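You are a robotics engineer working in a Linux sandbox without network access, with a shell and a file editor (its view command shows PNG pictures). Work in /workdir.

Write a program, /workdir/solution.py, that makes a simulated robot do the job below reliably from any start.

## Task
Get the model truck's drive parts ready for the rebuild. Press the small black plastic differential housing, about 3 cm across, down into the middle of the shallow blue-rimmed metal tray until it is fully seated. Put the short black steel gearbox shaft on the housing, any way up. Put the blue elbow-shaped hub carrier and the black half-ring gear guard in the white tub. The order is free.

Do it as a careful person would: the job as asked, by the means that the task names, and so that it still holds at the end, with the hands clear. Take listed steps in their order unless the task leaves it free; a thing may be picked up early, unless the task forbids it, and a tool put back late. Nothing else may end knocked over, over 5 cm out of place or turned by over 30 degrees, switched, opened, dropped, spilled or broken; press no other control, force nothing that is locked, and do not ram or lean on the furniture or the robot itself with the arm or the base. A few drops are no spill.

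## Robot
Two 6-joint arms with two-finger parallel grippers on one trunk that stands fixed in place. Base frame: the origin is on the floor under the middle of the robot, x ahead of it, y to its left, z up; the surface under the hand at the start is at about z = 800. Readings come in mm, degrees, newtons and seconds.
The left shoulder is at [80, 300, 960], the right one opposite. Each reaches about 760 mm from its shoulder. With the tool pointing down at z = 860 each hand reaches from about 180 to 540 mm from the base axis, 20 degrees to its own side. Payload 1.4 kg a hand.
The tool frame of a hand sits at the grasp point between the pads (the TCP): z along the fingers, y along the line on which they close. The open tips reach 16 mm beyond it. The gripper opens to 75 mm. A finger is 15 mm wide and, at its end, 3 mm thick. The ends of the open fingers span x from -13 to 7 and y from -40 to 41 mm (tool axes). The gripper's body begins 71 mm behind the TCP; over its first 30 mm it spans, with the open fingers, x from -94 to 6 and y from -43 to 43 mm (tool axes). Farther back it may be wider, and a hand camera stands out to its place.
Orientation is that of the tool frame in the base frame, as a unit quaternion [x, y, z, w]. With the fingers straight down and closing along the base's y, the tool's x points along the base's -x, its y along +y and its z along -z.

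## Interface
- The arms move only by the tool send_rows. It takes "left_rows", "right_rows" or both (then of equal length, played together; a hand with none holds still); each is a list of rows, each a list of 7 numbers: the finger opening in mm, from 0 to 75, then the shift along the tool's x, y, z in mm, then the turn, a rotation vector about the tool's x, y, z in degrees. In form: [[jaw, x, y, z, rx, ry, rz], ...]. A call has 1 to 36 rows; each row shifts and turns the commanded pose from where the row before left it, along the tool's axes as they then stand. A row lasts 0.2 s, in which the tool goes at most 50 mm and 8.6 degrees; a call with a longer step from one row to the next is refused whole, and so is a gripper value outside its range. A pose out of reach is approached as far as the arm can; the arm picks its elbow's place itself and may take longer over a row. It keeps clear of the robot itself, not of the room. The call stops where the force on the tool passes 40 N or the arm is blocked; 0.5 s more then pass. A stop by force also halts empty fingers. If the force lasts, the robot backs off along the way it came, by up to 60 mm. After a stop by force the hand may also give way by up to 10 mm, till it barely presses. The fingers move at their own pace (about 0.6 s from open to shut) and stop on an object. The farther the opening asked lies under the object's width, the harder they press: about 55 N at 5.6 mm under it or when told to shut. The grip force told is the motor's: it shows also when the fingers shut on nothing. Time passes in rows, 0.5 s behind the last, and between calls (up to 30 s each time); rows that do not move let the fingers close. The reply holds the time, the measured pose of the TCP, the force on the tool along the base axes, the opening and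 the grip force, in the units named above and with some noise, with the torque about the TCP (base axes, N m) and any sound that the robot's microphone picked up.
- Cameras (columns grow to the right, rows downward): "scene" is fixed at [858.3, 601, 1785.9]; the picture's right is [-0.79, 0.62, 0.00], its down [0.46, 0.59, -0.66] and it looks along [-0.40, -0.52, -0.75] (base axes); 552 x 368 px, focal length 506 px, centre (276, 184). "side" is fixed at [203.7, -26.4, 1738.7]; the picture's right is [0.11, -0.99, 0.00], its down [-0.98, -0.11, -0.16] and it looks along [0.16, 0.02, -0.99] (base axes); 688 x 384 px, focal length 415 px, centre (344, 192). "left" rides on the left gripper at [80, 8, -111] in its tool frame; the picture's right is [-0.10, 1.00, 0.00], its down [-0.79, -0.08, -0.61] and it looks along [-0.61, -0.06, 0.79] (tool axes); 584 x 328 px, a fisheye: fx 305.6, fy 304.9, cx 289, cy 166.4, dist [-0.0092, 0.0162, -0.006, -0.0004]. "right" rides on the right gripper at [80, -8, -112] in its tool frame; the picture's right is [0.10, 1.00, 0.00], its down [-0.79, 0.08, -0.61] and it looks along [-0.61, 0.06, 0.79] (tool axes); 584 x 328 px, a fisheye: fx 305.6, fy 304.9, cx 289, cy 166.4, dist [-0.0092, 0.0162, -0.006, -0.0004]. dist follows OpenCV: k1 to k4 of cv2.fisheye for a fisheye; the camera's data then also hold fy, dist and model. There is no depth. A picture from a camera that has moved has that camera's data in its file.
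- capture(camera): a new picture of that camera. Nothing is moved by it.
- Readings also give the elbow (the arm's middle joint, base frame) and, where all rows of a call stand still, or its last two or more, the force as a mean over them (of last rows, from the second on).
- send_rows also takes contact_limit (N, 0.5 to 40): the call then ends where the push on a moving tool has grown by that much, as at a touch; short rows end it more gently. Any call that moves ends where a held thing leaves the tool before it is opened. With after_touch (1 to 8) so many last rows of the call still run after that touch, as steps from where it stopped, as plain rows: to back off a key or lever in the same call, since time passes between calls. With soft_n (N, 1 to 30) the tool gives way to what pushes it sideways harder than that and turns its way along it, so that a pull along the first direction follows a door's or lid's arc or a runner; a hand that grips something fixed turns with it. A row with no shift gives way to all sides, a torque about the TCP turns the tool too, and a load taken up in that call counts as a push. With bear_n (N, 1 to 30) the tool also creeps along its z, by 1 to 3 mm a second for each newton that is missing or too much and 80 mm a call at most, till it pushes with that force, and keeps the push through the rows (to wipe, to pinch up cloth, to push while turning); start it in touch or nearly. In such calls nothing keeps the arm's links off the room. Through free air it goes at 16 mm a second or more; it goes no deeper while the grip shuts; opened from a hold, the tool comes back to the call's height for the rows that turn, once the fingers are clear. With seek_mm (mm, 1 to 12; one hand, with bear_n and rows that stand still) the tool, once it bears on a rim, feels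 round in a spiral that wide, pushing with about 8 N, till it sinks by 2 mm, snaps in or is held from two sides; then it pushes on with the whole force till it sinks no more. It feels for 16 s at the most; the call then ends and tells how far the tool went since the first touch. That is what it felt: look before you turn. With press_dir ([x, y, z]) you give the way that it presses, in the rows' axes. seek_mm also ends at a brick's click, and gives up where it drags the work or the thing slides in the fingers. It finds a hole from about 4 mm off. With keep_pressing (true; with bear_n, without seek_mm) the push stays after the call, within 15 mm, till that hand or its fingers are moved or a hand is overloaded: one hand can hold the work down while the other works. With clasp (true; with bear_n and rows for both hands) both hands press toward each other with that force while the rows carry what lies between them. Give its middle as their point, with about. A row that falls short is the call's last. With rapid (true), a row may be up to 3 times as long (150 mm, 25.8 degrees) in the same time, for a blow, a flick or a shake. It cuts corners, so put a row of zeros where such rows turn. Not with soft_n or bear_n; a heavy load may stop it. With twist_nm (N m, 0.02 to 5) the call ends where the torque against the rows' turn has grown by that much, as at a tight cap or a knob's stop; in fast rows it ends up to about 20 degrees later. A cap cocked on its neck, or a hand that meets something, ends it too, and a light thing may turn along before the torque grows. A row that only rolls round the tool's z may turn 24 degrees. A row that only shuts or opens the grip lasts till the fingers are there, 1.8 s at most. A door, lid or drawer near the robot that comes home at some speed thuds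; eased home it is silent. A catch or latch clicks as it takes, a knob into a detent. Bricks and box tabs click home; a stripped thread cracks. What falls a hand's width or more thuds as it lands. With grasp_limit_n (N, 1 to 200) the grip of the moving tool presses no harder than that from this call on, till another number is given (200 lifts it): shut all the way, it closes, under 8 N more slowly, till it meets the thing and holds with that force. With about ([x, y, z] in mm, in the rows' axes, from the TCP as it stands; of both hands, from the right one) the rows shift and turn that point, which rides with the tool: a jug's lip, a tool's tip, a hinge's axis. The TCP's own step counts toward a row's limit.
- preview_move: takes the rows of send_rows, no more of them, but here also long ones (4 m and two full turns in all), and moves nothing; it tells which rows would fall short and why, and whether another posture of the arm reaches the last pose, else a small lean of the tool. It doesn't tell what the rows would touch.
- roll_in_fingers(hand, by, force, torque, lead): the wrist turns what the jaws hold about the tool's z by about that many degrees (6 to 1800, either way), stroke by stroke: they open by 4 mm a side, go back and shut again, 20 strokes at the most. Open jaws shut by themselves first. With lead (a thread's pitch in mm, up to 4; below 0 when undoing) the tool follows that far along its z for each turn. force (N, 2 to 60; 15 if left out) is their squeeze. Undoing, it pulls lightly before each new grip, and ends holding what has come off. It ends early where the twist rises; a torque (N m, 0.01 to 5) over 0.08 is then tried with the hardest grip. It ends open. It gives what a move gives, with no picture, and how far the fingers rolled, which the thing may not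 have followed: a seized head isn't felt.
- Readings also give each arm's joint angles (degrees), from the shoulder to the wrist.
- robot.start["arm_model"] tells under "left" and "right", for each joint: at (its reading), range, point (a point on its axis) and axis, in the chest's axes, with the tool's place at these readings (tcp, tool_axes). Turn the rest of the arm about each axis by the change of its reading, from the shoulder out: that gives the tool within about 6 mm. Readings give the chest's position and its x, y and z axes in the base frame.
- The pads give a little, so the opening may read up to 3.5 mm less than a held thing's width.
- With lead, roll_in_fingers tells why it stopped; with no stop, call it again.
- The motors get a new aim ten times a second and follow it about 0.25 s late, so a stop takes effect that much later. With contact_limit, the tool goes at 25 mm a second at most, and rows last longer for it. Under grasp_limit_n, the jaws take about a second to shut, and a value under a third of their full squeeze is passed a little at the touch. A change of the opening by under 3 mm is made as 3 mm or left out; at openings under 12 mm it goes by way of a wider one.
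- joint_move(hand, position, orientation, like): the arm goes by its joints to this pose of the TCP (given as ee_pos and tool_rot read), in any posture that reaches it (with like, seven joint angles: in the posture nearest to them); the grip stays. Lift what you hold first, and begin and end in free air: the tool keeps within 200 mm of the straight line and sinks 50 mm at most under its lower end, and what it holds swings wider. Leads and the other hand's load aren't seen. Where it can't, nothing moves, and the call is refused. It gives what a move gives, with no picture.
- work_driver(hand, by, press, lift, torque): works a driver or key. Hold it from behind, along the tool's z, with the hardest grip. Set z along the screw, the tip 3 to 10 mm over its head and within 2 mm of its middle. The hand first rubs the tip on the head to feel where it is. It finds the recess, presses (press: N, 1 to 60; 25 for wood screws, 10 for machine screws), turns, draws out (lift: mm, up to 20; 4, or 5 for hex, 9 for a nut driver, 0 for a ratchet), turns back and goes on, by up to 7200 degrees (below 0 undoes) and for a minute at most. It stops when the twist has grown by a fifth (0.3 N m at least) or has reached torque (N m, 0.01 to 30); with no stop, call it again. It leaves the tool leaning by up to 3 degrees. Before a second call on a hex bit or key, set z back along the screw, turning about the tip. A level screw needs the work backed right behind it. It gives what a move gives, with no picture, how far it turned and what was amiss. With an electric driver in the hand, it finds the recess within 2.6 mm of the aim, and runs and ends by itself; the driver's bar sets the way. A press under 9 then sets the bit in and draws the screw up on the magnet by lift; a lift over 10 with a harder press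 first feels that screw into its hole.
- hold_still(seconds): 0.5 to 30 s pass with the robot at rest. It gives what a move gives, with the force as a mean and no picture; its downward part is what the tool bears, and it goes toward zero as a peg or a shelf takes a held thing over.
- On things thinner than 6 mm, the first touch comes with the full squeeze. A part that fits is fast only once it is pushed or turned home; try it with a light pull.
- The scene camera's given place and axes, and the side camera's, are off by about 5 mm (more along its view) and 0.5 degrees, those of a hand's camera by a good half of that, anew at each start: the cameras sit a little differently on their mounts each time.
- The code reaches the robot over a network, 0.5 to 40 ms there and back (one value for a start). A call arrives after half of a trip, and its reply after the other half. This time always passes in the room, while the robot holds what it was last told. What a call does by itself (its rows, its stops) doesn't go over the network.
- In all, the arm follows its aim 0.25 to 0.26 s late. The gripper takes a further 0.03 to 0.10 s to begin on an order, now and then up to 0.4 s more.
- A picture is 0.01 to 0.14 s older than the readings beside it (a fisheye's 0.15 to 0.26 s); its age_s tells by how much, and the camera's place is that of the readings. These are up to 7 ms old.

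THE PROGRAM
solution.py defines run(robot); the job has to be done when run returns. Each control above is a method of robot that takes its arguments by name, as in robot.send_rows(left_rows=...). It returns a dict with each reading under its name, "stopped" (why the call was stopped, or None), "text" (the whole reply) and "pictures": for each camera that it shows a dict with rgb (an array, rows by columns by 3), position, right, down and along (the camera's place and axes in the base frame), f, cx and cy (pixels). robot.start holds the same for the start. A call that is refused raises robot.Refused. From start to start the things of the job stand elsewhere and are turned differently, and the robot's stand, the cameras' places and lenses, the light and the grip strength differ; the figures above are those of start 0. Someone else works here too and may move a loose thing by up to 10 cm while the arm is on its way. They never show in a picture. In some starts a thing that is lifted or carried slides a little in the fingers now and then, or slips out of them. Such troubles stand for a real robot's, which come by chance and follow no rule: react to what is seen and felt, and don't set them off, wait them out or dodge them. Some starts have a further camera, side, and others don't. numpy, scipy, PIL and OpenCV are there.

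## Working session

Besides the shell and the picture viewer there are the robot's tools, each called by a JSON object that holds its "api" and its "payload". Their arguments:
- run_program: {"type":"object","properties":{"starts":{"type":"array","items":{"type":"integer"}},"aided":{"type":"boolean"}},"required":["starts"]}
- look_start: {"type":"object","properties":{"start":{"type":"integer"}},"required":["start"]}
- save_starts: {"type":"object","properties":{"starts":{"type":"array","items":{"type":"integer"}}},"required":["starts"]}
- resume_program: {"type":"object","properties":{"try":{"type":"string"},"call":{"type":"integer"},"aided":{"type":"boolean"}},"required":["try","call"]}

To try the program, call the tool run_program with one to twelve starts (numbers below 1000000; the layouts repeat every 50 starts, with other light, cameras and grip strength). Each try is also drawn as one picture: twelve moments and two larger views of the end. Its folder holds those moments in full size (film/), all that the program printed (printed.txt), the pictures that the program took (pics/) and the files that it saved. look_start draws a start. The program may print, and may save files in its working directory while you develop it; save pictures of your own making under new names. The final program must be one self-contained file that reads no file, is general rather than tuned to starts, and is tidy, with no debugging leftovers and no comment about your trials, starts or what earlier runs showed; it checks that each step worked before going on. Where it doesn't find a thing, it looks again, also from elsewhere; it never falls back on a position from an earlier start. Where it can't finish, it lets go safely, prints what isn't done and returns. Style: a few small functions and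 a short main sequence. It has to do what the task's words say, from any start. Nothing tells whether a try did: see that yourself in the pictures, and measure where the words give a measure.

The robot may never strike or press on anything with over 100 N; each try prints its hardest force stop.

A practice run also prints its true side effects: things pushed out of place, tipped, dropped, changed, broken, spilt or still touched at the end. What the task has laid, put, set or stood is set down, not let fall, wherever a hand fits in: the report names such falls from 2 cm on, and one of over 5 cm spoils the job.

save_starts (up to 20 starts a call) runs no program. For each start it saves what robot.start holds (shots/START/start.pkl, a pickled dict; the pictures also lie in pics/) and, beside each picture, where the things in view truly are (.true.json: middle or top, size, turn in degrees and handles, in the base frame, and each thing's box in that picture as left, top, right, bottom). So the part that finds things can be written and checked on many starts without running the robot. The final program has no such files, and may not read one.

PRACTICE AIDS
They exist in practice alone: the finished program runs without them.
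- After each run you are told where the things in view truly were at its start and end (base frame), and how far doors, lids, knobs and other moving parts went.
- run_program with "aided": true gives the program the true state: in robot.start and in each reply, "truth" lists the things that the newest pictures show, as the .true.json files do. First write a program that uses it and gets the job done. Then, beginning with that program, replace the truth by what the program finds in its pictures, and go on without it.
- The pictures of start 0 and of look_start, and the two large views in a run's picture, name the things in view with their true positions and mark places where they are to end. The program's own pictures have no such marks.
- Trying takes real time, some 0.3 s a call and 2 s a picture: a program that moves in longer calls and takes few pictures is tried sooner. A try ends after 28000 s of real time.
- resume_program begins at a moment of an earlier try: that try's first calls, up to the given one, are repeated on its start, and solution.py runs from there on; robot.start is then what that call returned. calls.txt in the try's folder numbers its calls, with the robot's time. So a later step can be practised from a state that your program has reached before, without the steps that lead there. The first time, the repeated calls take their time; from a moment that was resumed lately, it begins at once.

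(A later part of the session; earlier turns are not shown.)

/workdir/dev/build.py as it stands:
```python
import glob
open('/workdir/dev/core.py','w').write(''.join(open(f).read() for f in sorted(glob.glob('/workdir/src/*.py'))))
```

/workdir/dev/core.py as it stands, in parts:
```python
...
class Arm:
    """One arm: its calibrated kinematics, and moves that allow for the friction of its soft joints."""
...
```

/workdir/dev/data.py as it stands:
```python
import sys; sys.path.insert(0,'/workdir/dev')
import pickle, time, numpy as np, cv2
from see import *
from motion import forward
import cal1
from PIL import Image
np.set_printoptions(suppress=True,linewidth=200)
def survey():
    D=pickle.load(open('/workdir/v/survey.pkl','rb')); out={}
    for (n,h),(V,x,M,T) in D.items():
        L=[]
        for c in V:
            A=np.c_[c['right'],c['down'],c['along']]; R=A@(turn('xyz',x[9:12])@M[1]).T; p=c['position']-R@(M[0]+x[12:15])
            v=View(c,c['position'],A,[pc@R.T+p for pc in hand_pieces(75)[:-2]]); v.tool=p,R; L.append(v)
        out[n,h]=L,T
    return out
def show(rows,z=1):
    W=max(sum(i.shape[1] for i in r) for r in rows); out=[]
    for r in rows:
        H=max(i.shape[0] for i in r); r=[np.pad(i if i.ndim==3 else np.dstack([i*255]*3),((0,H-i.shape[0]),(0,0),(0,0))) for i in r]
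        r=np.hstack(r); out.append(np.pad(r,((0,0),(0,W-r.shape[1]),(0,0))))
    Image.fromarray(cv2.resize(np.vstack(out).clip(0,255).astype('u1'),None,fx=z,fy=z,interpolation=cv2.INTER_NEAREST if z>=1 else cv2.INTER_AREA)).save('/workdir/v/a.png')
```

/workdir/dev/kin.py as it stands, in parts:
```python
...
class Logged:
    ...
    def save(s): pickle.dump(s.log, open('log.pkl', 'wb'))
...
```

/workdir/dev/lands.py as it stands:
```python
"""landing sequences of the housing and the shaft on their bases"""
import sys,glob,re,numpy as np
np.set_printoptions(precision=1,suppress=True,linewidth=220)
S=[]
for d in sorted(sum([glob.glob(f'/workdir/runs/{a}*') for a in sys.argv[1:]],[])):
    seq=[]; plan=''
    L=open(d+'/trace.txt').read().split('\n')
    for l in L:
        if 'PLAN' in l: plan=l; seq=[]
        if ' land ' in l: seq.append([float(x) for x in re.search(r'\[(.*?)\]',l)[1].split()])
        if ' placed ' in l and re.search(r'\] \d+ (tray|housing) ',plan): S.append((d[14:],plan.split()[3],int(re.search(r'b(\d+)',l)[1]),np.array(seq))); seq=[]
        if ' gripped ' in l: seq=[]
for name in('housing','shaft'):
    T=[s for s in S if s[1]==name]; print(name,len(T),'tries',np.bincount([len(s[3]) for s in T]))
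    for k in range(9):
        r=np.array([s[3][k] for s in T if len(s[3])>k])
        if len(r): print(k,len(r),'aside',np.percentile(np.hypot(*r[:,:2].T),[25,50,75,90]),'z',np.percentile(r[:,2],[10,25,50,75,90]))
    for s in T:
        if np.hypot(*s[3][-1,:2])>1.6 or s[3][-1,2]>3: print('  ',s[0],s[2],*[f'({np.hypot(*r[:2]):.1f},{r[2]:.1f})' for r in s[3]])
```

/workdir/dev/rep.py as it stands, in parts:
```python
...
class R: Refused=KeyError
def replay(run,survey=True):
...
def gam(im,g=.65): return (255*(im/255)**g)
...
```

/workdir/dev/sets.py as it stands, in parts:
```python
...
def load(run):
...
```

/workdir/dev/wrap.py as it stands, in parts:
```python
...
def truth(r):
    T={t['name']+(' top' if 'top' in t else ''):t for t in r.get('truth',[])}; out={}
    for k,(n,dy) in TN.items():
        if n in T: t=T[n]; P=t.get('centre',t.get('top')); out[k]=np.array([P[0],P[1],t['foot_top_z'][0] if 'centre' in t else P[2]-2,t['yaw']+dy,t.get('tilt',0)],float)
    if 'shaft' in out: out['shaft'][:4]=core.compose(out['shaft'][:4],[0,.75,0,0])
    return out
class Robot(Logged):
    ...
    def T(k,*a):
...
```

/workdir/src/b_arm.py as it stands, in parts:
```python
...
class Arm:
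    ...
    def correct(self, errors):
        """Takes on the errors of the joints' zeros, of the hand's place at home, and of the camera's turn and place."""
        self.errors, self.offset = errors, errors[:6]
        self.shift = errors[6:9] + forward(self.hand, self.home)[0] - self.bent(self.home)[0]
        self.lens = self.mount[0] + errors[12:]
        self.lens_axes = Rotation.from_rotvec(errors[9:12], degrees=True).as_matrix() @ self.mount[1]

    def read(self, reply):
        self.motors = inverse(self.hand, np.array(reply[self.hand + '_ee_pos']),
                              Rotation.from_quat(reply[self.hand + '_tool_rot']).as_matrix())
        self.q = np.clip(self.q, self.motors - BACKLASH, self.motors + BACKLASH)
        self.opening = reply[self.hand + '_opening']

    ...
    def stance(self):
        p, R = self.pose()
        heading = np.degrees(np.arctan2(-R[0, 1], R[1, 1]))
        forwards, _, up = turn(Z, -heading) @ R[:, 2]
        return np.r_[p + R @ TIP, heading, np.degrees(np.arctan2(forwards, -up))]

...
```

{"api": "run_program", "payload": {"starts": [108,109,112,113,114,115,116,117,118,120], "aided": true}}

```text
start 108: the program ran to its end; ended at 437 s after 191 calls; force stops 0; side effects: none; picture: runs/064_start108/film.png
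truly, at the start (base frame, mm): differential housing middle [386.0, -59.0, 806.0], turned 5.0 degrees; blue parts tray top [585.0, 5.0, 802.0], turned 64.0 degrees; gearbox shaft middle [462.0, -2.0, 805.0], turned 61.0 degrees; blue hub carrier middle [330.0, -97.0, 808.0], turned 67.0 degrees; screw tub middle [498.0, -156.0, 834.0], turned 160.0 degrees; gear guard middle [483.0, 116.0, 810.0], turned 26.0 degrees; front right wheel hub middle [517.0, 359.0, 854.0], turned to 0.0 degrees (shut 0.0, open 360.0); 8 mm socket screw middle [515.0, 274.0, 804.0], turned -90.0 degrees; swollen battery pack middle [525.0, -350.0, 815.0], turned -85.0 degrees; wire offcut middle [530.0, 215.0, 804.0], turned -90.0 degrees; outer pack socket middle [576.0, 258.0, 806.0], turned -16.0 degrees; black battery lead middle [593.0, 336.0, 852.0]; red battery lead middle [599.0, 334.0, 853.0]; wire offcut middle [512.0, 461.0, 804.0], turned -90.0 degrees; black power lead middle [594.0, 434.0, 873.0]; red power lead middle [599.0, 427.0, 877.0]
truly, at the end (base frame, mm): differential housing middle [587.0, 5.0, 808.0], turned 32.0 degrees; blue parts tray top [585.0, 6.0, 802.0], turned 64.0 degrees; gearbox shaft middle [591.0, 4.0, 819.0], turned -127.0 degrees; blue hub carrier middle [500.0, -136.0, 817.0], turned 96.0 degrees; screw tub middle [498.0, -156.0, 834.0], turned 160.0 degrees; gear guard middle [515.0, -170.0, 813.0], turned -74.0 degrees; front right wheel hub middle [517.0, 359.0, 854.0], turned to 0.0 degrees (shut 0.0, open 360.0); swollen battery pack middle [525.0, -350.0, 815.0], turned -85.0 degrees; black power lead middle [594.0, 434.0, 873.0]; front outer door latch middle [592.0, 447.0, 869.0], turned to 0.0 degrees (shut 0.0, open 90.0);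 red power lead middle [599.0, 427.0, 877.0]; black battery lead middle [593.0, 336.0, 852.0]; red battery lead middle [599.0, 334.0, 853.0]; outer battery door middle [566.0, 507.0, 818.0], turned to 90.0 degrees (shut 0.0, open 90.0); wire offcut middle [530.0, 215.0, 804.0], turned -90.0 degrees; red power lead middle [607.0, 456.0, 884.0]
truly, parts that move: front right wheel hub turns from 0 (shut) to 360 (open) degrees: 0 at the start, 0 to 0 on the way, 0 at the end; steering wheel turns from -35 (shut) to 35 (open) degrees: -0 at the start, -0 to -0 on the way, -0 at the end; transmitter power switch slides from 0 (shut) to 8 (open) mm: 0 at the start, 0 to 0 on the way, 0 at the end; front outer door latch turns from 0 (shut) to 90 (open) degrees: 0 at the start, 0 to 0 on the way, 0 at the end; outer battery door turns from 0 (shut) to 90 (open) degrees: 90 at the start, 90 to 90 on the way, 90 at the end; throttle trigger slides from 0 (shut) to 12 (open) mm: -0 at the start, -0 to -0 on the way, -0 at the end

start 109: the program ran to its end; ended at 491 s after 198 calls; force stops 0; side effects: none; picture: runs/064_start109/film.png
truly, at the start (base frame, mm): differential housing middle [409.0, 58.0, 806.0], turned 49.0 degrees; blue parts tray top [624.0, 33.0, 802.0], turned 58.0 degrees; gearbox shaft middle [421.0, -85.0, 805.0], turned -177.0 degrees; blue hub carrier middle [286.0, -82.0, 808.0], turned -21.0 degrees; screw tub middle [521.0, -105.0, 834.0], turned -91.0 degrees; gear guard middle [517.0, 50.0, 810.0], turned -84.0 degrees; 8 mm socket screw middle [565.0, 324.0, 804.0], turned -90.0 degrees; swollen battery pack middle [575.0, -300.0, 815.0], turned -85.0 degrees; wire offcut middle [580.0, 265.0, 804.0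], turned -90.0 degrees; outer pack socket middle [626.0, 308.0, 806.0], turned -16.0 degrees; wire offcut middle [620.0, 246.0, 804.0], turned -90.0 degrees; black battery lead middle [643.0, 386.0, 852.0]; red battery lead middle [649.0, 384.0, 853.0]; wire offcut middle [562.0, 511.0, 804.0], turned -90.0 degrees; slanted shim middle [675.0, 360.0, 804.0], turned -108.0 degrees; wide wedge shim middle [681.0, 343.0, 804.0], turned -90.0 degrees
truly, at the end (base frame, mm): differential housing middle [624.0, 31.0, 808.0], turned 27.0 degrees; blue parts tray top [622.0, 33.0, 802.0], turned 58.0 degrees; gearbox shaft middle [624.0, 29.0, 820.0], turned -133.0 degrees; blue hub carrier middle [509.0, -107.0, 812.0], turned -6.0 degrees; screw tub middle [521.0, -105.0, 834.0], turned -91.0 degrees; gear guard middle [540.0, -121.0, 813.0], turned -100.0 degrees; swollen battery pack middle [575.0, -300.0, 815.0], turned -85.0 degrees; wire offcut middle [580.0, 265.0, 804.0], turned -90.0 degrees; black battery lead middle [643.0, 386.0, 852.0]; red battery lead middle [649.0, 384.0, 853.0]; outer pack socket middle [626.0, 308.0, 806.0], turned -16.0 degrees; black power lead middle [644.0, 484.0, 873.0]; red power lead middle [649.0, 477.0, 877.0]; wire offcut middle [620.0, 246.0, 804.0], turned -90.0 degrees; red power lead middle [657.0, 506.0, 884.0]; outer battery door middle [616.0, 557.0, 818.0], turned to 90.0 degrees (shut 0.0, open 90.0)
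truly, parts that move: front right wheel hub turns from 0 (shut) to 360 (open) degrees: 0 at the start, 0 to 0 on the way, 0 at the end; steering wheel turns from -35 (shut) to 35 (open) degrees: -0 at the start, -0 to -0 on the way, -0 at the end; transmitter power switch slides from 0 (shut) to 8 (open) mm: 0 at the start, 0 to 0 on the way, 0 at the end; outer battery door turns from 0 (shut) to 90 (open) degrees: 90 at the start, 90 to 90 on the way, 90 at the end; throttle trigger slides from 0 (shut) to 12 (open) mm: -0 at the start, -0 to -0 on the way, -0 at the end

start 112: the program ran to its end; ended at 463 s after 191 calls; force stops 0; side effects: none; picture: runs/064_start112/film.png
truly, at the start (base frame, mm): differential housing middle [442.0, 211.0, 806.0], turned -131.0 degrees; blue parts tray top [556.0, 55.0, 802.0], turned -179.0 degrees; gearbox shaft middle [330.0, 13.0, 805.0], turned 83.0 degrees; blue hub carrier middle [285.0, 69.0, 808.0], turned -124.0 degrees; screw tub middle [533.0, -123.0, 834.0], turned -90.0 degrees; gear guard middle [608.0, 136.0, 810.0], turned -51.0 degrees; 8 mm socket screw middle [565.0, 324.0, 804.0], turned -90.0 degrees; swollen battery pack middle [575.0, -300.0, 815.0], turned -85.0 degrees; wire offcut middle [580.0, 265.0, 804.0], turned -90.0 degrees; front right wheel hub middle [567.0, 409.0, 854.0], turned to 0.0 degrees (shut 0.0, open 360.0); outer pack socket middle [626.0, 308.0, 806.0], turned -16.0 degrees; wire offcut middle [620.0, 246.0, 804.0], turned -90.0 degrees; black battery lead middle [643.0, 386.0, 852.0]; red battery lead middle [649.0, 384.0, 853.0]; wire offcut middle [562.0, 511.0, 804.0], turned -90.0 degrees; slanted shim middle [675.0, 360.0, 804.0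], turned -108.0 degrees
truly, at the end (base frame, mm): differential housing middle [556.0, 54.0, 808.0], turned 161.0 degrees; blue parts tray top [556.0, 55.0, 802.0], turned -179.0 degrees; gearbox shaft middle [554.0, 57.0, 819.0], turned 2.0 degrees; blue hub carrier middle [523.0, -109.0, 812.0], turned 41.0 degrees; screw tub middle [533.0, -123.0, 834.0], turned -90.0 degrees; gear guard middle [554.0, -133.0, 813.0], turned -47.0 degrees; front right wheel hub middle [567.0, 409.0, 854.0], turned to 0.0 degrees (shut 0.0, open 360.0); 8 mm socket screw middle [565.0, 324.0, 804.0], turned -90.0 degrees; swollen battery pack middle [575.0, -300.0, 815.0], turned -85.0 degrees; wire offcut middle [580.0, 265.0, 804.0], turned -90.0 degrees; black battery lead middle [643.0, 386.0, 852.0]; red battery lead middle [649.0, 384.0, 853.0]; black power lead middle [644.0, 484.0, 873.0]; red power lead middle [649.0, 477.0, 877.0]; outer pack socket middle [626.0, 308.0, 806.0], turned -16.0 degrees; wire offcut middle [620.0, 246.0, 804.0], turned -90.0 degrees
truly, parts that move: front right wheel hub turns from 0 (shut) to 360 (open) degrees: 0 at the start, 0 to 0 on the way, 0 at the end; steering wheel turns from -35 (shut) to 35 (open) degrees: -0 at the start, -0 to -0 on the way, -0 at the end; transmitter power switch slides from 0 (shut) to 8 (open) mm: 0 at the start, 0 to 0 on the way, 0 at the end; outer battery door turns from 0 (shut) to 90 (open) degrees: 90 at the start, 90 to 90 on the way, 90 at the end; throttle trigger slides from 0 (shut) to 12 (open) mm: -0 at the start, -0 to -0 on the way, -0 at the end

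start 113: the program ran to its end; ended at 577 s after 263 calls; force stops 0; side effects: none; picture: runs/064_start113/film.png
truly, at the start (base frame, mm): differential housing middle [440.0, 26.0, 806.0], turned -27.0 degrees; blue parts tray top [662.0, -75.0, 802.0], turned -176.0 degrees; gearbox shaft middle [517.0, 16.0, 805.0], turned -80.0 degrees; blue hub carrier middle [417.0, -43.0, 808.0], turned 160.0 degrees; screw tub middle [580.0, -200.0, 834.0], turned -90.0 degrees; gear guard middle [585.0, 125.0, 810.0], turned 67.0 degrees; front right wheel hub middle [617.0, 359.0, 854.0], turned to 0.0 degrees (shut 0.0, open 360.0); swollen battery pack middle [625.0, -350.0, 815.0], turned -85.0 degrees; wire offcut middle [630.0, 215.0, 804.0], turned -90.0 degrees; balance plug middle [658.0, 388.0, 847.0], turned -90.0 degrees; outer pack socket middle [676.0, 258.0, 806.0], turned -16.0 degrees; black battery lead middle [693.0, 336.0, 852.0]; red battery lead middle [699.0, 334.0, 853.0]; 12 mm socket screw middle [612.0, 517.0, 804.0], turned -90.0 degrees; black power lead middle [694.0, 434.0, 873.0]; red power lead middle [699.0, 427.0, 877.0]
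truly, at the end (base frame, mm): differential housing middle [674.0, -75.0, 808.0], turned 60.0 degrees; blue parts tray top [673.0, -72.0, 802.0], turned -177.0 degrees; gearbox shaft middle [675.0, -73.0, 820.0], turned -101.0 degrees; blue hub carrier middle [569.0, -191.0, 816.0], turned 71.0 degrees; screw tub middle [578.0, -201.0, 834.0], turned -90.0 degrees; gear guard middle [597.0, -211.0, 813.0], turned -47.0 degrees; front right wheel hub middle [617.0, 359.0, 854.0], turned to 0.0 degrees (shut 0.0, open 360.0); swollen battery pack middle [625.0, -350.0, 815.0], turned -85.0 degrees; balance plug middle [658.0, 388.0, 847.0], turned -90.0 degrees; wire offcut middle [630.0, 215.0, 804.0], turned -90.0 degrees; black power lead middle [694.0, 434.0, 873.0]; front outer door latch middle [692.0, 447.0, 869.0], turned to 0.0 degrees (shut 0.0, open 90.0); outer battery door middle [666.0, 507.0, 818.0], turned to 90.0 degrees (shut 0.0, open 90.0); red power lead middle [699.0, 427.0, 877.0]; black battery lead middle [693.0, 336.0, 852.0]; parts list middle [609.0, 620.0, 803.0], its own corners [[577.0, 651.0, 802.0], [574.0, 593.0, 802.0], [641.0, 589.0, 802.0], [644.0, 647.0, 802.0]], 100% lying open
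truly, parts that move: front right wheel hub turns from 0 (shut) to 360 (open) degrees: 0 at the start, 0 to 0 on the way, 0 at the end; front outer door latch turns from 0 (shut) to 90 (open) degrees: 0 at the start, 0 to 0 on the way, 0 at the end; steering wheel turns from -35 (shut) to 35 (open) degrees: -0 at the start, -0 to -0 on the way, -0 at the end; outer battery door turns from 0 (shut) to 90 (open) degrees: 90 at the start, 90 to 90 on the way, 90 at the end; transmitter power switch slides from 0 (shut) to 8 (open) mm: 0 at the start, 0 to 0 on the way, 0 at the end; throttle trigger slides from 0 (shut) to 12 (open) mm: -0 at the start, -0 to -0 on the way, -0 at the end

start 114: the program ran to its end; ended at 411 s after 184 calls; force stops 0; side effects: none; picture: runs/064_start114/film.png
truly, at the start (base frame, mm): differential housing middle [394.0, 20.0, 806.0], turned 1.0 degrees; blue parts tray top [556.0, -88.0, 802.0], turned -102.0 degrees; gearbox shaft middle [389.0, -216.0, 805.0], turned -87.0 degrees; blue hub carrier middle [334.0, -6.0, 808.0], turned 84.0 degrees; screw tub middle [530.0, -200.0, 834.0], turned -90.0 degrees; gear guard middle [616.0, 40.0, 810.0], turned 82.0 degrees; front right wheel hub middle [567.0, 359.0, 854.0], turned to 0.0 degrees (shut 0.0, open 360.0); 8 mm socket screw middle [565.0, 274.0, 804.0], turned -90.0 degrees; swollen battery pack middle [575.0, -350.0, 815.0], turned -85.0 degrees; wire offcut middle [580.0, 215.0, 804.0], turned -90.0 degrees; outer pack socket middle [626.0, 258.0, 806.0], turned -16.0 degrees; black battery lead middle [643.0, 336.0, 852.0]; red battery lead middle [649.0, 334.0, 853.0]; wire offcut middle [620.0, 196.0, 804.0], turned -90.0 degrees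; black power lead middle [644.0, 434.0, 873.0]; red power lead middle [649.0, 427.0, 877.0]
truly, at the end (base frame, mm): differential housing middle [554.0, -89.0, 808.0], turned 28.0 degrees; blue parts tray top [554.0, -89.0, 802.0], turned -101.0 degrees; gearbox shaft middle [557.0, -89.0, 819.0], turned -133.0 degrees; blue hub carrier middle [508.0, -202.0, 820.0], turned 45.0 degrees; screw tub middle [528.0, -199.0, 834.0], turned -89.0 degrees; gear guard middle [543.0, -207.0, 813.0], turned 71.0 degrees; front right wheel hub middle [567.0, 359.0, 854.0], turned to 0.0 degrees (shut 0.0, open 360.0); swollen battery pack middle [575.0, -350.0, 815.0], turned -85.0 degrees; black battery lead middle [643.0, 336.0, 852.0]; outer battery door middle [616.0, 507.0, 818.0], turned to 90.0 degrees (shut 0.0, open 90.0); wire offcut middle [580.0, 215.0, 804.0], turned -90.0 degrees; red battery lead middle [649.0, 334.0, 853.0]; outer pack socket middle [626.0, 258.0, 806.0], turned -16.0 degrees; wire offcut middle [620.0, 196.0, 804.0], turned -90.0 degrees; slanted shim middle [675.0, 310.0, 804.0], turned -108.0 degrees; narrow pointed shim middle [685.0, 339.0, 804.0], turned -90.0 degrees
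truly, parts that move: front right wheel hub turns from 0 (shut) to 360 (open) degrees: 0 at the start, 0 to 0 on the way, 0 at the end; steering wheel turns from -35 (shut) to 35 (open) degrees: -0 at the start, -0 to -0 on the way, -0 at the end; transmitter power switch slides from 0 (shut) to 8 (open) mm: 0 at the start, 0 to 0 on the way, 0 at the end; throttle trigger slides from 0 (shut) to 12 (open) mm: -0 at the start, -0 to -0 on the way, -0 at the end; outer battery door turns from 0 (shut) to 90 (open) degrees: 90 at the start, 90 to 90 on the way, 90 at the end; rear outer door latch turns from 0 (shut) to 90 (open) degrees: 0 at the start, 0 to 0 on the way, 0 at the end; front outer door latch turns from 0 (shut) to 90 (open) degrees: 0 at the start, 0 to 0 on the way, 0 at the end

start 115: the program ran to its end; ended at 478 s after 208 calls; force stops 0; side effects: none; picture: runs/064_start115/film.png
truly, at the start (base frame, mm): differential housing middle [449.0, 62.0, 806.0], turned 168.0 degrees; blue parts tray top [564.0, 121.0, 802.0], turned -84.0 degrees; gearbox shaft middle [299.0, -130.0, 805.0], turned -145.0 degrees; blue hub carrier middle [302.0, -67.0, 808.0], turned 169.0 degrees; screw tub middle [505.0, -82.0, 834.0], turned -53.0 degrees; gear guard middle [471.0, 196.0, 810.0], turned 111.0 degrees; swollen battery pack middle [525.0, -250.0, 815.0], turned -85.0 degrees; wire offcut middle [530.0, 315.0, 804.0], turned -90.0 degrees; 8 mm socket screw middle [515.0, 374.0, 804.0], turned -90.0 degrees; wire offcut middle [570.0, 296.0, 804.0], turned -90.0 degrees; front right wheel hub middle [517.0, 459.0, 854.0], turned to 0.0 degrees (shut 0.0, open 360.0); outer pack socket middle [576.0, 358.0, 806.0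], turned -16.0 degrees; black battery lead middle [593.0, 436.0, 852.0]; red battery lead middle [599.0, 434.0, 853.0]; balance plug middle [558.0, 488.0, 847.0], turned -90.0 degrees; blue parts tray middle [567.0, 123.0, 806.0], turned -64.0 degrees
truly, at the end (base frame, mm): differential housing middle [564.0, 120.0, 808.0], turned -117.0 degrees; blue parts tray top [564.0, 121.0, 802.0], turned -84.0 degrees; gearbox shaft middle [559.0, 119.0, 819.0], turned 80.0 degrees; blue hub carrier middle [495.0, -88.0, 814.0], turned 108.0 degrees; screw tub middle [505.0, -82.0, 834.0], turned -53.0 degrees; gear guard middle [527.0, -80.0, 813.0], turned 84.0 degrees; front right wheel hub middle [517.0, 459.0, 854.0], turned to 0.0 degrees (shut 0.0, open 360.0); 8 mm socket screw middle [515.0, 374.0, 804.0], turned -90.0 degrees; wire offcut middle [530.0, 315.0, 804.0], turned -90.0 degrees; swollen battery pack middle [525.0, -250.0, 815.0], turned -85.0 degrees; black battery lead middle [593.0, 436.0, 852.0]; outer pack socket middle [576.0, 358.0, 806.0], turned -16.0 degrees; red battery lead middle [599.0, 434.0, 853.0]; wire offcut middle [570.0, 296.0, 804.0], turned -90.0 degrees; black power lead middle [594.0, 534.0, 873.0]; red power lead middle [599.0, 527.0, 877.0]
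truly, parts that move: front right wheel hub turns from 0 (shut) to 360 (open) degrees: 0 at the start, 0 to 0 on the way, 0 at the end; steering wheel turns from -35 (shut) to 35 (open) degrees: -0 at the start, -0 to -0 on the way, -0 at the end; transmitter power switch slides from 0 (shut) to 8 (open) mm: 0 at the start, 0 to 0 on the way, 0 at the end; throttle trigger slides from 0 (shut) to 12 (open) mm: -0 at the start, -0 to -0 on the way, -0 at the end; front outer door latch turns from 0 (shut) to 90 (open) degrees: 0 at the start, 0 to 0 on the way, 0 at the end

start 116: the program ran to its end; ended at 430 s after 178 calls; force stops 0; side effects: none; picture: runs/064_start116/film.png
truly, at the start (base frame, mm): differential housing middle [308.0, 239.0, 806.0], turned 14.0 degrees; blue parts tray top [496.0, 80.0, 802.0], turned 59.0 degrees; gearbox shaft middle [426.0, 18.0, 805.0], turned -167.0 degrees; blue hub carrier middle [309.0, -32.0, 808.0], turned 5.0 degrees; screw tub middle [526.0, -45.0, 834.0], turned -99.0 degrees; gear guard middle [466.0, 179.0, 810.0], turned -147.0 degrees; swollen battery pack middle [525.0, -250.0, 815.0], turned -85.0 degrees; wire offcut middle [530.0, 315.0, 804.0], turned -90.0 degrees; wire offcut middle [570.0, 296.0, 804.0], turned -90.0 degrees; front right wheel hub middle [517.0, 459.0, 854.0], turned to 0.0 degrees (shut 0.0, open 360.0); outer pack socket middle [576.0, 358.0, 806.0], turned -16.0 degrees; black battery lead middle [593.0, 436.0, 852.0]; red battery lead middle [599.0, 434.0, 853.0]; blue parts tray middle [492.0, 80.0, 806.0], turned 79.0 degrees; open tin of tip tinner middle [645.0, -265.0, 805.0], turned -90.0 degrees; wide wedge shim middle [631.0, 393.0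, 804.0], turned -90.0 degrees
truly, at the end (base frame, mm): differential housing middle [497.0, 82.0, 808.0], turned -72.0 degrees; blue parts tray top [496.0, 80.0, 802.0], turned 59.0 degrees; gearbox shaft middle [494.0, 78.0, 819.0], turned 124.0 degrees; blue hub carrier middle [527.0, -39.0, 812.0], turned 41.0 degrees; screw tub middle [515.0, -60.0, 834.0], turned -92.0 degrees; gear guard middle [507.0, -77.0, 813.0], turned -95.0 degrees; front right wheel hub middle [517.0, 459.0, 854.0], turned to 0.0 degrees (shut 0.0, open 360.0); 8 mm socket screw middle [515.0, 374.0, 804.0], turned -90.0 degrees; wire offcut middle [530.0, 315.0, 804.0], turned -90.0 degrees; swollen battery pack middle [525.0, -250.0, 815.0], turned -85.0 degrees; black battery lead middle [593.0, 436.0, 852.0]; outer pack socket middle [576.0, 358.0, 806.0], turned -16.0 degrees; red battery lead middle [599.0, 434.0, 853.0]; wire offcut middle [570.0, 296.0, 804.0], turned -90.0 degrees; black power lead middle [594.0, 534.0, 873.0]; red power lead middle [599.0, 527.0, 877.0]
truly, parts that move: front right wheel hub turns from 0 (shut) to 360 (open) degrees: 0 at the start, 0 to 0 on the way, 0 at the end; steering wheel turns from -35 (shut) to 35 (open) degrees: -0 at the start, -0 to -0 on the way, -0 at the end; transmitter power switch slides from 0 (shut) to 8 (open) mm: 0 at the start, 0 to 0 on the way, 0 at the end; throttle trigger slides from 0 (shut) to 12 (open) mm: -0 at the start, -0 to -0 on the way, -0 at the end; outer battery door turns from 0 (shut) to 90 (open) degrees: 90 at the start, 90 to 90 on the way, 90 at the end

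start 117: the program ran to its end; ended at 528 s after 222 calls; force stops 0; side effects: none; picture: runs/064_start117/film.png
truly, at the start (base frame, mm): differential housing middle [361.0, 111.0, 806.0], turned -178.0 degrees; blue parts tray top [551.0, -3.0, 802.0], turned -110.0 degrees; gearbox shaft middle [324.0, 5.0, 805.0], turned 52.0 degrees; blue hub carrier middle [266.0, -77.0, 808.0], turned 121.0 degrees; screw tub middle [540.0, -141.0, 834.0], turned 76.0 degrees; gear guard middle [531.0, 143.0, 810.0], turned -43.0 degrees; swollen battery pack middle [575.0, -300.0, 815.0], turned -85.0 degrees; wire offcut middle [580.0, 265.0, 804.0], turned -90.0 degrees; front right wheel hub middle [567.0, 409.0, 854.0], turned to 0.0 degrees (shut 0.0, open 360.0); outer pack socket middle [626.0, 308.0, 806.0], turned -16.0 degrees; wire offcut middle [620.0, 246.0, 804.0], turned -90.0 degrees; black battery lead middle [643.0, 386.0, 852.0]; red battery lead middle [649.0, 384.0, 853.0]; wire offcut middle [562.0, 511.0, 804.0], turned -90.0 degrees; slanted shim middle [675.0, 360.0, 804.0], turned -108.0 degrees; wide wedge shim middle [681.0, 343.0, 804.0], turned -90.0 degrees
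truly, at the end (base frame, mm): differential housing middle [550.0, -4.0, 808.0], turned -144.0 degrees; blue parts tray top [551.0, -3.0, 802.0], turned -109.0 degrees; gearbox shaft middle [545.0, -3.0, 819.0], turned 53.0 degrees; blue hub carrier middle [551.0, -125.0, 813.0], turned 62.0 degrees; screw tub middle [540.0, -141.0, 834.0], turned 76.0 degrees; gear guard middle [546.0, -159.0, 813.0], turned -56.0 degrees; front right wheel hub middle [567.0, 409.0, 854.0], turned to 0.0 degrees (shut 0.0, open 360.0); swollen battery pack middle [575.0, -300.0, 815.0], turned -85.0 degrees; wire offcut middle [580.0, 265.0, 804.0], turned -90.0 degrees; black battery lead middle [643.0, 386.0, 852.0]; red battery lead middle [649.0, 384.0, 853.0]; black power lead middle [644.0, 484.0, 873.0]; outer pack socket middle [626.0, 308.0, 806.0], turned -16.0 degrees; red power lead middle [649.0, 477.0, 877.0]; front outer door latch middle [642.0, 497.0, 869.0], turned to 0.0 degrees (shut 0.0, open 90.0); wire offcut middle [620.0, 246.0, 804.0], turned -90.0 degrees
truly, parts that move: front right wheel hub turns from 0 (shut) to 360 (open) degrees: 0 at the start, 0 to 0 on the way, 0 at the end; steering wheel turns from -35 (shut) to 35 (open) degrees: -0 at the start, -0 to -0 on the way, -0 at the end; front outer door latch turns from 0 (shut) to 90 (open) degrees: 0 at the start, 0 to 0 on the way, 0 at the end; outer battery door turns from 0 (shut) to 90 (open) degrees: 90 at the start, 90 to 90 on the way, 90 at the end; transmitter power switch slides from 0 (shut) to 8 (open) mm: 0 at the start, 0 to 0 on the way, 0 at the end; throttle trigger slides from 0 (shut) to 12 (open) mm: -0 at the start, -0 to -0 on the way, -0 at the end

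start 118: the program ran to its end; ended at 492 s after 211 calls; force stops 0; side effects: none; picture: runs/064_start118/film.png
truly, at the start (base frame, mm): differential housing middle [357.0, 112.0, 806.0], turned 117.0 degrees; blue parts tray top [597.0, -19.0, 802.0], turned -111.0 degrees; gearbox shaft middle [469.0, -135.0, 805.0], turned 38.0 degrees; blue hub carrier middle [414.0, -72.0, 808.0], turned 64.0 degrees; screw tub middle [596.0, -139.0, 834.0], turned -166.0 degrees; gear guard middle [676.0, 174.0, 810.0], turned -157.0 degrees; 8 mm socket screw middle [615.0, 324.0, 804.0], turned -90.0 degrees; swollen battery pack middle [625.0, -300.0, 815.0], turned -85.0 degrees; wire offcut middle [630.0, 265.0, 804.0], turned -90.0 degrees; wire offcut middle [670.0, 246.0, 804.0], turned -90.0 degrees; outer pack socket middle [676.0, 308.0, 806.0], turned -16.0 degrees; black battery lead middle [693.0, 386.0, 852.0]; wire offcut middle [612.0, 511.0, 804.0], turned -90.0 degrees; red battery lead middle [699.0, 384.0, 853.0]; slanted shim middle [725.0, 360.0, 804.0], turned -108.0 degrees; wide wedge shim middle [731.0, 343.0, 804.0], turned -90.0 degrees
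truly, at the end (base frame, mm): differential housing middle [601.0, -18.0, 808.0], turned 34.0 degrees; blue parts tray top [597.0, -19.0, 802.0], turned -111.0 degrees; gearbox shaft middle [604.0, -18.0, 819.0], turned -125.0 degrees; blue hub carrier middle [608.0, -128.0, 812.0], turned 35.0 degrees; screw tub middle [595.0, -137.0, 834.0], turned -166.0 degrees; gear guard middle [576.0, -128.0, 813.0], turned 94.0 degrees; swollen battery pack middle [625.0, -300.0, 815.0], turned -85.0 degrees; wire offcut middle [630.0, 265.0, 804.0], turned -90.0 degrees; black battery lead middle [693.0, 386.0, 852.0]; outer pack socket middle [676.0, 308.0, 806.0], turned -16.0 degrees; red battery lead middle [699.0, 384.0, 853.0]; black power lead middle [694.0, 484.0, 873.0]; red power lead middle [699.0, 477.0, 877.0]; wire offcut middle [670.0, 246.0, 804.0], turned -90.0 degrees; outer battery door middle [666.0, 557.0, 818.0], turned to 90.0 degrees (shut 0.0, open 90.0); red power lead middle [707.0, 506.0, 884.0]
truly, parts that move: front right wheel hub turns from 0 (shut) to 360 (open) degrees: 0 at the start, 0 to 0 on the way, 0 at the end; steering wheel turns from -35 (shut) to 35 (open) degrees: -0 at the start, -0 to -0 on the way, -0 at the end; transmitter power switch slides from 0 (shut) to 8 (open) mm: 0 at the start, 0 to 0 on the way, 0 at the end; throttle trigger slides from 0 (shut) to 12 (open) mm: -0 at the start, -0 to -0 on the way, -0 at the end; outer battery door turns from 0 (shut) to 90 (open) degrees: 90 at the start, 90 to 90 on the way, 90 at the end

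start 120: the program ran to its end; ended at 417 s after 179 calls; force stops 0; side effects: none; picture: runs/064_start120/film.png
truly, at the start (base frame, mm): differential housing middle [429.0, 96.0, 806.0], turned 109.0 degrees; blue parts tray top [483.0, -17.0, 802.0], turned -32.0 degrees; gearbox shaft middle [378.0, -172.0, 805.0], turned -131.0 degrees; blue hub carrier middle [327.0, 50.0, 808.0], turned -99.0 degrees; screw tub middle [503.0, -153.0, 834.0], turned 88.0 degrees; gear guard middle [539.0, 90.0, 810.0], turned 57.0 degrees; 8 mm socket screw middle [515.0, 324.0, 804.0], turned -90.0 degrees; swollen battery pack middle [525.0, -300.0, 815.0], turned -85.0 degrees; wire offcut middle [530.0, 265.0, 804.0], turned -90.0 degrees; front right wheel hub middle [517.0, 409.0, 854.0], turned to 0.0 degrees (shut 0.0, open 360.0); outer pack socket middle [576.0, 308.0, 806.0], turned -16.0 degrees; wire offcut middle [570.0, 246.0, 804.0], turned -90.0 degrees; balance plug middle [558.0, 438.0, 847.0], turned -90.0 degrees; black battery lead middle [593.0, 386.0, 852.0]; red battery lead middle [599.0, 384.0, 853.0]; slanted shim middle [625.0, 360.0, 804.0], turned -108.0 degrees
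truly, at the end (base frame, mm): differential housing middle [483.0, -18.0, 808.0], turned 116.0 degrees; blue parts tray top [483.0, -17.0, 802.0], turned -32.0 degrees; gearbox shaft middle [484.0, -15.0, 819.0], turned -47.0 degrees; blue hub carrier middle [456.0, -128.0, 812.0], turned -30.0 degrees; screw tub middle [470.0, -108.0, 834.0], turned 88.0 degrees; gear guard middle [479.0, -92.0, 813.0], turned 44.0 degrees; front right wheel hub middle [517.0, 409.0, 854.0], turned to 0.0 degrees (shut 0.0, open 360.0); swollen battery pack middle [525.0, -300.0, 815.0], turned -85.0 degrees; balance plug middle [558.0, 438.0, 847.0], turned -90.0 degrees; wire offcut middle [512.0, 511.0, 804.0], turned -90.0 degrees; wire offcut middle [530.0, 265.0, 804.0], turned -90.0 degrees; black battery lead middle [593.0, 386.0, 852.0]; red battery lead middle [599.0, 384.0, 853.0]; black power lead middle [594.0, 484.0, 873.0]; red power lead middle [599.0, 477.0, 877.0]; front outer door latch middle [592.0, 497.0, 869.0], turned to 0.0 degrees (shut 0.0, open 90.0)
truly, parts that move: front right wheel hub turns from 0 (shut) to 360 (open) degrees: 0 at the start, 0 to 0 on the way, 0 at the end; steering wheel turns from -35 (shut) to 35 (open) degrees: -0 at the start, -0 to -0 on the way, -0 at the end; transmitter power switch slides from 0 (shut) to 8 (open) mm: 0 at the start, 0 to 0 on the way, 0 at the end; front outer door latch turns from 0 (shut) to 90 (open) degrees: 0 at the start, 0 to 0 on the way, 0 at the end; throttle trigger slides from 0 (shut) to 12 (open) mm: -0 at the start, -0 to -0 on the way, -0 at the end
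```

```bash
cd /workdir; python dev/brief.py 064; python dev/lands.py 064; cat > dev/moved.py <<'E'
"""moved.py RUNS: calls in which the tub or the tray moved by over 3 mm"""
import sys; sys.path.insert(0,'/workdir/dev')
from rep import *
import glob
for d in sorted(sum([glob.glob(f'/workdir/runs/{a}*') for a in sys.argv[1:]],[])):
    L=pickle.load(open(d+'/log.pkl','rb')); i=0; T={}; out=[]
    for n,k,rep in L:
        if n=='note': continue
        i+=n!='start'; N=truth(rep)
        for x in('tub','tray'):
            if x in N and x in T and np.hypot(*(N[x]-T[x])[:2])>3: out.append(f'c{i} {x} {(N[x]-T[x])[[0,1,3]].round()}')
        T.update(N)
    if out: print(d[14:],*out,sep=' | ')
E
python dev/moved.py 058 061 062 064
```

```text
064_start108: | b31>b79 g | b114>b55 c | b86>b32 P8 h(-0.0,-2.2,2) | b54>b84 s- | b91>b41 s(4.2,-0.8,11) seat0.51 t437
064_start109: | b47 <right arm: the guard has slipped out> 8 | b34>b66 g | b107>b47 c | b100>b31 P8 h(-0.6,-2.8,2) | b83>b40 s(0.7,-2.7,13) seat0.34 t490
064_start112: | b40>b77 g | b76>b56 g | b68>b41 c | b104>b38 P12 h(0.0,1.0,2) | b88>b26 s(3.6,-0.3,11) seat0.37 t463
064_start113: | b50>b97 g | b96>b46 g | b73>b34 c BAD(c127 housing 1.32) <the housing is not where it was> | b60>b66 h- | b76>b36 P7 h(3.3,3.8,2) | b39>b32 P7 h(-0.8,4.0,2) | b82 BAD(c247 tray 1.00)>b38 s(1.5,0.9,13) seat0.46 t577
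064_start114: BAD(c56 guard 1.30) <the guard is not where it was> | b42>b79 g | b82>b51 c | b110>b35 P7 h(0.0,0.0,2) | b114>b37 s(2.9,0.1,11) seat0.45 t411
064_start115: BAD(c56 guard 1.31) <the guard is not where it was> | b88>b43 g | b103>b51 c | b79>b42 P13 h(1.0,-0.1,2) | b107>b75 s- | b83>b46 s(5.1,-1.3,10) seat0.36 t478
064_start116: | b92>b31 g | b112>b10 c <the tub is not where it was> | b113>b50 P18 h(2.2,0.2,2) | b58>b49 s(4.9,-1.6,10) seat0.43 t429
064_start117: | b60>b68 g BAD(c72 guard 1.33) <the guard is not where it was> 0 | b80>b48 g | b111>b52 c | b116>b35 P10 h(1.3,-0.6,2) | b85>b76 s- | b98>b40 s(5.1,-1.0,10) seat0.38 t527
064_start118: | b39>b103 g | b70>b38 g | b98>b40 c | b89>b41 P8 h(-1.1,2.8,2) | b72>b77 s- | b103 BAD(c193 tray 1.00)>b33 s(3.0,-0.2,11) seat0.45 t492
064_start120: | b63>b36 g | b64>b68 c | b40 BAD(c128 tray 1.00) BAD(c130 tray 1.00) BAD(c132 tray 1.00)>b56 P15 h(0.5,-0.8,2) | b116 BAD(c163 tray 1.00) BAD(c165 tray 1.00) BAD(c167 tray 1.00) BAD(c169 tray 1.00)>b62 s(3.2,-0.7,11) seat0.34 t417
housing 11 tries [0 6 3 1 0 1]
0 11 aside [0.4 0.9 1.7 2.3] z [-2.  -0.9  1.1  1.8  2. ]
1 5 aside [0.6 0.9 1.8 4.1] z [-1.6 -0.4  0.2  0.5  0.9]
2 2 aside [1.3 1.4 1.5 1.6] z [0.1 0.3 0.7 1.  1.2]
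3 1 aside [2.1 2.1 2.1 2.1] z [1.3 1.3 1.3 1.3 1.3]
4 1 aside [0.9 0.9 0.9 0.9] z [0.6 0.6 0.6 0.6 0.6]
shaft 10 tries [0 5 5]
0 10 aside [0.5 0.7 1.4 1.6] z [-0.2  0.3  0.9  1.6  1.9]
1 5 aside [0.5 1.  1.2 1.2] z [-0.5 -0.5  0.1  0.3  0.4]
058_start69 | c155 tray [  4.  -7. -58.] | c156 tray [-7.  5.  1.] | c157 tray [-61.   4.  11.] | c158 tray [-1.  5.  1.]
061_start69 | c162 tray [-5.  2. -2.]
061_start71 | c205 tray [ 7. -1.  0.] | c206 tray [-5. -1.  1.] | c207 tray [ 3. -1.  0.]
061_start80 | c120 tub [-3.  1.  1.]
062_start102 | c92 tub [-10.   0.  -2.] | c94 tub [ 4. -1. -4.]
062_start107 | c157 tray [-3. -2.  0.]
062_start109 | c164 tray [ 3. -1.  2.]
064_start113 | c214 tray [ 4.  1. -1.]
064_start116 | c95 tub [-6. -3.  1.] | c98 tub [-3. -3.  3.] | c99 tub [-3.  3. -2.] | c100 tub [-4.  0.  2.]
064_start118 | c85 tub [-2.  3.  0.]
064_start120 | c43 tub [-34.  45.   0.]
```

```bash
cd /workdir && sed -e 's/  */ /g' runs/064_start116/trace.txt | cut -c1-150 | sed -n 12,34p; sed -e 's/  */ /g' runs/064_start120/trace.txt | cut -c1-150 | sed -n 30,46p; python - <<'E'
import sys; sys.path.insert(0,'/workdir/dev')
from rep import *
arms,V,notes=replay('064_start120')
idx=[i for i,k in notes if k['kind']=='refit' and k['name']=='tray']
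print(idx)
ims=[gam(V[i].picture['rgb']).astype('u1') for i in (idx[0],idx[1],idx[3],idx[6])]
from PIL import Image
Image.fromarray(np.vstack([np.hstack(ims[:2]),np.hstack(ims[2:])])).save('/tmp/a.png')
E
```

```text
c67 p27 placed b31 4.4 [-1.4 -0.3 -2.9 0.9] tilt 3
c70 p27 released guard rel [ 21.3 6.4 4. -27. ] tilt 0.0
c77 p29 refit tub s 0.15 err [0.1 0.9 0. 0. ] tilt 0
c77 p29 in tub guard 2327.9436
c77 p29 PLAN carrier 4.4 right [-7. 13. 8. 90. 24.] 34 tub [ 6. 12. 6. 0.]
c81 p30 refit carrier s 0.13 err [-0.1 -1.1 -0.1 -0.1] tilt 0
c83 p31 refit carrier s 0.13 err [-0.7 -0.5 -0.5 -0.5] tilt 0
c85 p31 land [-0.9 -0.1 0. ]
c86 p31 gripped b112 25.3 [ 0. -0.2] [ 0.5 -1.2 0.5 3.4] tilt 0
c87 p31 lifted 25.3 [ 0.2 -0.6 0.4 3.5] tilt 0
c87 p31 PLAN carrier 3.7 right [-7. 13. 7.8 90. 25.3] 34 tub [ 6. 12. 6. 0.]
c89 p32 refit tub s 0.22 err [-0.7 0.2 0. 0. ] tilt 0
c92 p33 refit tub s 0.31 err [0.1 0.4 0. 0. ] tilt 0
c94 p33 land [3.2 3.2 1.5]
c96 p33 land [-13. -5.5 1.3]
c98 p33 land [1.8 0.4 8.1]
c99 p33 land [-2.3 0.4 -4.7]
c99 p33 placed b10 24.8 [-0.6 1.2 2.7 5.7] tilt 4
c102 p33 released carrier rel [-20.7 12.9 4. 133. ] tilt 0.0
c108 p35 refit tub s 0.20 err [0.8 1.2 0. 0. ] tilt 0
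the tub is not where it was
c108 p35 PLAN housing 4.6 left [ 4. 1.5 4.5 0. 14.3] 0 tray [ 0. 0. 2. 180.]
c112 p36 refit housing s 0.12 err [-1.7 0.1 0.1 -0.5] tilt 0
c101 p37 placed b68 25.5 [ 1.4 0. 1.8 -0.2] tilt 0
c104 p37 released carrier rel [ -20.5 13.3 4. -118. ] tilt 0.0
c110 p39 refit tub s 0.22 err [-0.3 -0.1 -0. 0. ] tilt 0
c110 p39 in tub carrier 2281.1191
c110 p39 PLAN housing 3.5 right [ 4. 1.5 4.5 0. 14.3] 20 tray [ 0. 0. 2. 100.]
c113 p40 refit housing s 0.13 err [-1.7 -0.8 0. 0.5] tilt 0
c115 p41 refit housing s 0.14 err [-1.6 -0.9 0.2 0.4] tilt 0
c117 p42 refit housing s 0.13 err [-1.6 -1. 0.4 0.4] tilt 0
c119 p43 refit housing s 0.14 err [-1.8 -1.2 0.9 0.3] tilt 0
c120 p43 land [1. 0.2 1.3]
c122 p43 gripped b40 15.0 [ 0.2 -0.5] [ 1.4 -0.8 -0.9 2.6] tilt 0
c123 p43 lifted 15.0 [ 1.4 -0.9 -2.8 2.8] tilt 1
c123 p43 PLAN housing 3.1 right [ 4.2 1.5 4. 0. 15. ] 20 tray [ 0. 0. 2. 100.]
c126 p44 refit tray s 0.25 err [-1.5 0.4 0. -0.2] tilt 0
c128 p45 refit tray s 1.00 err [-1.5 0.4 0. -0.1] tilt 0
c130 p46 refit tray s 1.00 err [-1.5 0.4 0. -0.1] tilt 0
c132 p47 refit tray s 1.00 err [-1.5 0.4 0. -0.1] tilt 0
[44, 45, 46, 47, 49, 54, 55, 56, 57, 59, 59, 59, 59, 59]
```

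View /tmp/a.png

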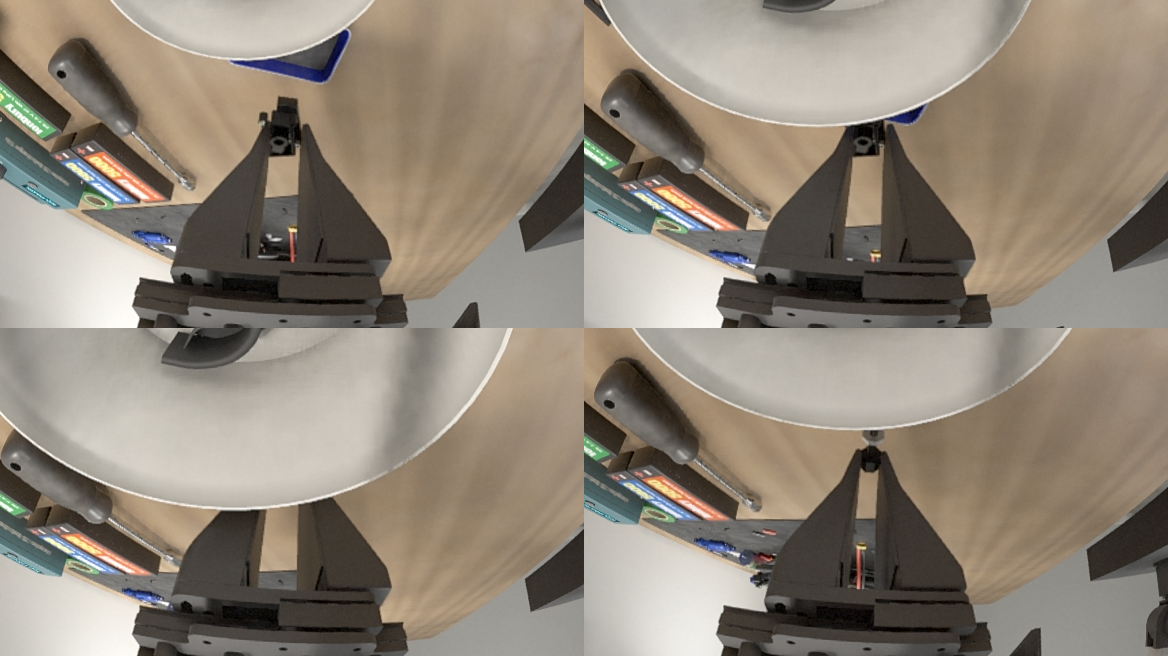

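```bash
cd /workdir && python - <<'E'
import sys; sys.path.insert(0,'/workdir/dev')
from rep import *
d='064_start116'; hand='right'
L=pickle.load(open('/workdir/runs/'+d+'/log.pkl','rb')); i=0; T={}
r=R(); r.start=L[0][2]; arm=Arm(r,hand); arm.correct([k['errors'] for n,k,_ in L if n=='note' and k['kind']=='cal'][-1][1]); print(arm.offset,arm.shift)
for n,k,rep in L:
    if n in('note','start'): continue
    i+=1; T.update(truth(rep))
    if n!='capture' and hand+'_rows' in k:
        arm.read(rep)
        if 87<=i<=103: print(i,len(k[hand+'_rows']),arm.stance(),arm.q,np.array(rep[hand+'_force']),rep[hand+'_opening'],T['tub'][:2],T['carrier'][:3])
E
```

```text
[0.1 0.  0.3 1.4 0.3 1.4] [ 9.5 -3.3  4.1]
87 5 [298.4 -20.8 836.3  94.5  33.8] [ 43.3  76.2 109.4  31.9  25.7 -47.3] [ 0.7 -0.1 -1.9] 25.3 [526. -45.] [307. -33. 829.]
88 22 [481.5 -66.9 906.3  28.8  18.1] [29.7 50.9 51.4 68.9 -0.6 -0.5] [-5.4 -3.4 -1.1] 25.3 [526. -45.] [474. -79. 900.]
90 25 [493.3 -37.8 918.3 104.7  33.9] [ 25.1  39.8  30.9  89.1  33.  -78.9] [-6.4 -1.3 -1.7] 25.1 [526. -45.] [503. -49. 913.]
91 3 [498.5 -34.2 902.5 105.2  34. ] [ 25.1  37.4  30.1  87.9  33.3 -79.4] [-6.2 -3.2 -1.7] 25.1 [526. -45.] [508. -46. 898.]
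93 23 [512.5 -23.8 827.2 121.3  33.9] [ 25.4  19.1  11.8  96.5  33.8 -98.5] [-1.1 -0.5 -0.4] 25.1 [526. -45.] [524. -32. 822.]
94 17 [515.4 -20.6 815.3 121.6  34.2] [ 25.4  16.2   8.8  96.6  34.1 -98.7] [4.6 1.8 1.4] 25.1 [525. -45.] [527. -29. 809.]
95 12 [507.  -25.9 826.7 121.5  33.9] [ 25.4  19.6  12.9  97.2  33.7 -98.6] [ 2.2  0.5 -1. ] 25.1 [519. -48.] [519. -33. 821.]
96 15 [499.3 -29.2 815.  121.3  34.1] [ 25.5  19.3  15.1  96.9  33.7 -98.3] [-7.9 -2.4  0.9] 25.1 [518. -49.] [512. -37. 810.]
97 8 [507.2 -26.3 811.  121.7  33.9] [ 25.4  17.2  11.8  96.9  33.6 -98.8] [-4.7 -0.9 -1.6] 25.1 [518. -50.] [520. -34. 805.]
98 5 [514.1 -23.3 821.9 121.5  33.6] [ 25.4  17.8  10.3  96.7  33.5 -98.6] [-8.  -2.6 -1. ] 25.1 [515. -53.] [526. -32. 816.]
99 14 [509.9 -23.4 809.  121.3  34.7] [ 25.3  16.   10.   96.9  34.5 -98.6] [3.4 3.2 1.4] 24.8 [512. -50.] [522. -32. 804.]
100 3 [503.5 -25.2 808.9 121.2  35.3] [ 25.3  17.   12.3  97.   34.9 -98.5] [-6.2 -2.2 -0.5] 32.9 [508. -50.] [519. -31. 804.]
101 9 [515.3 -22.3 831.9 121.3  34.3] [ 25.2  19.7  12.1  95.9  34.3 -98.7] [-1.1  1.6 -1.6] 32.9 [508. -52.] [522. -32. 804.]
102 6 [511.2 -27.4 895.5 121.4  33.4] [ 25.1  28.6  15.   98.4  33.6 -98.8] [ 7.6  2.9 -0.6] 32.9 [508. -52.] [522. -32. 804.]
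103 35 [479.2 -72.2 900.5 125.7  -8.1] [ 38.   39.6  35.4  94.3  -8.6 -89. ] [6.3 4.1 1. ] 32.9 [508. -52.] [522. -32. 804.]
```

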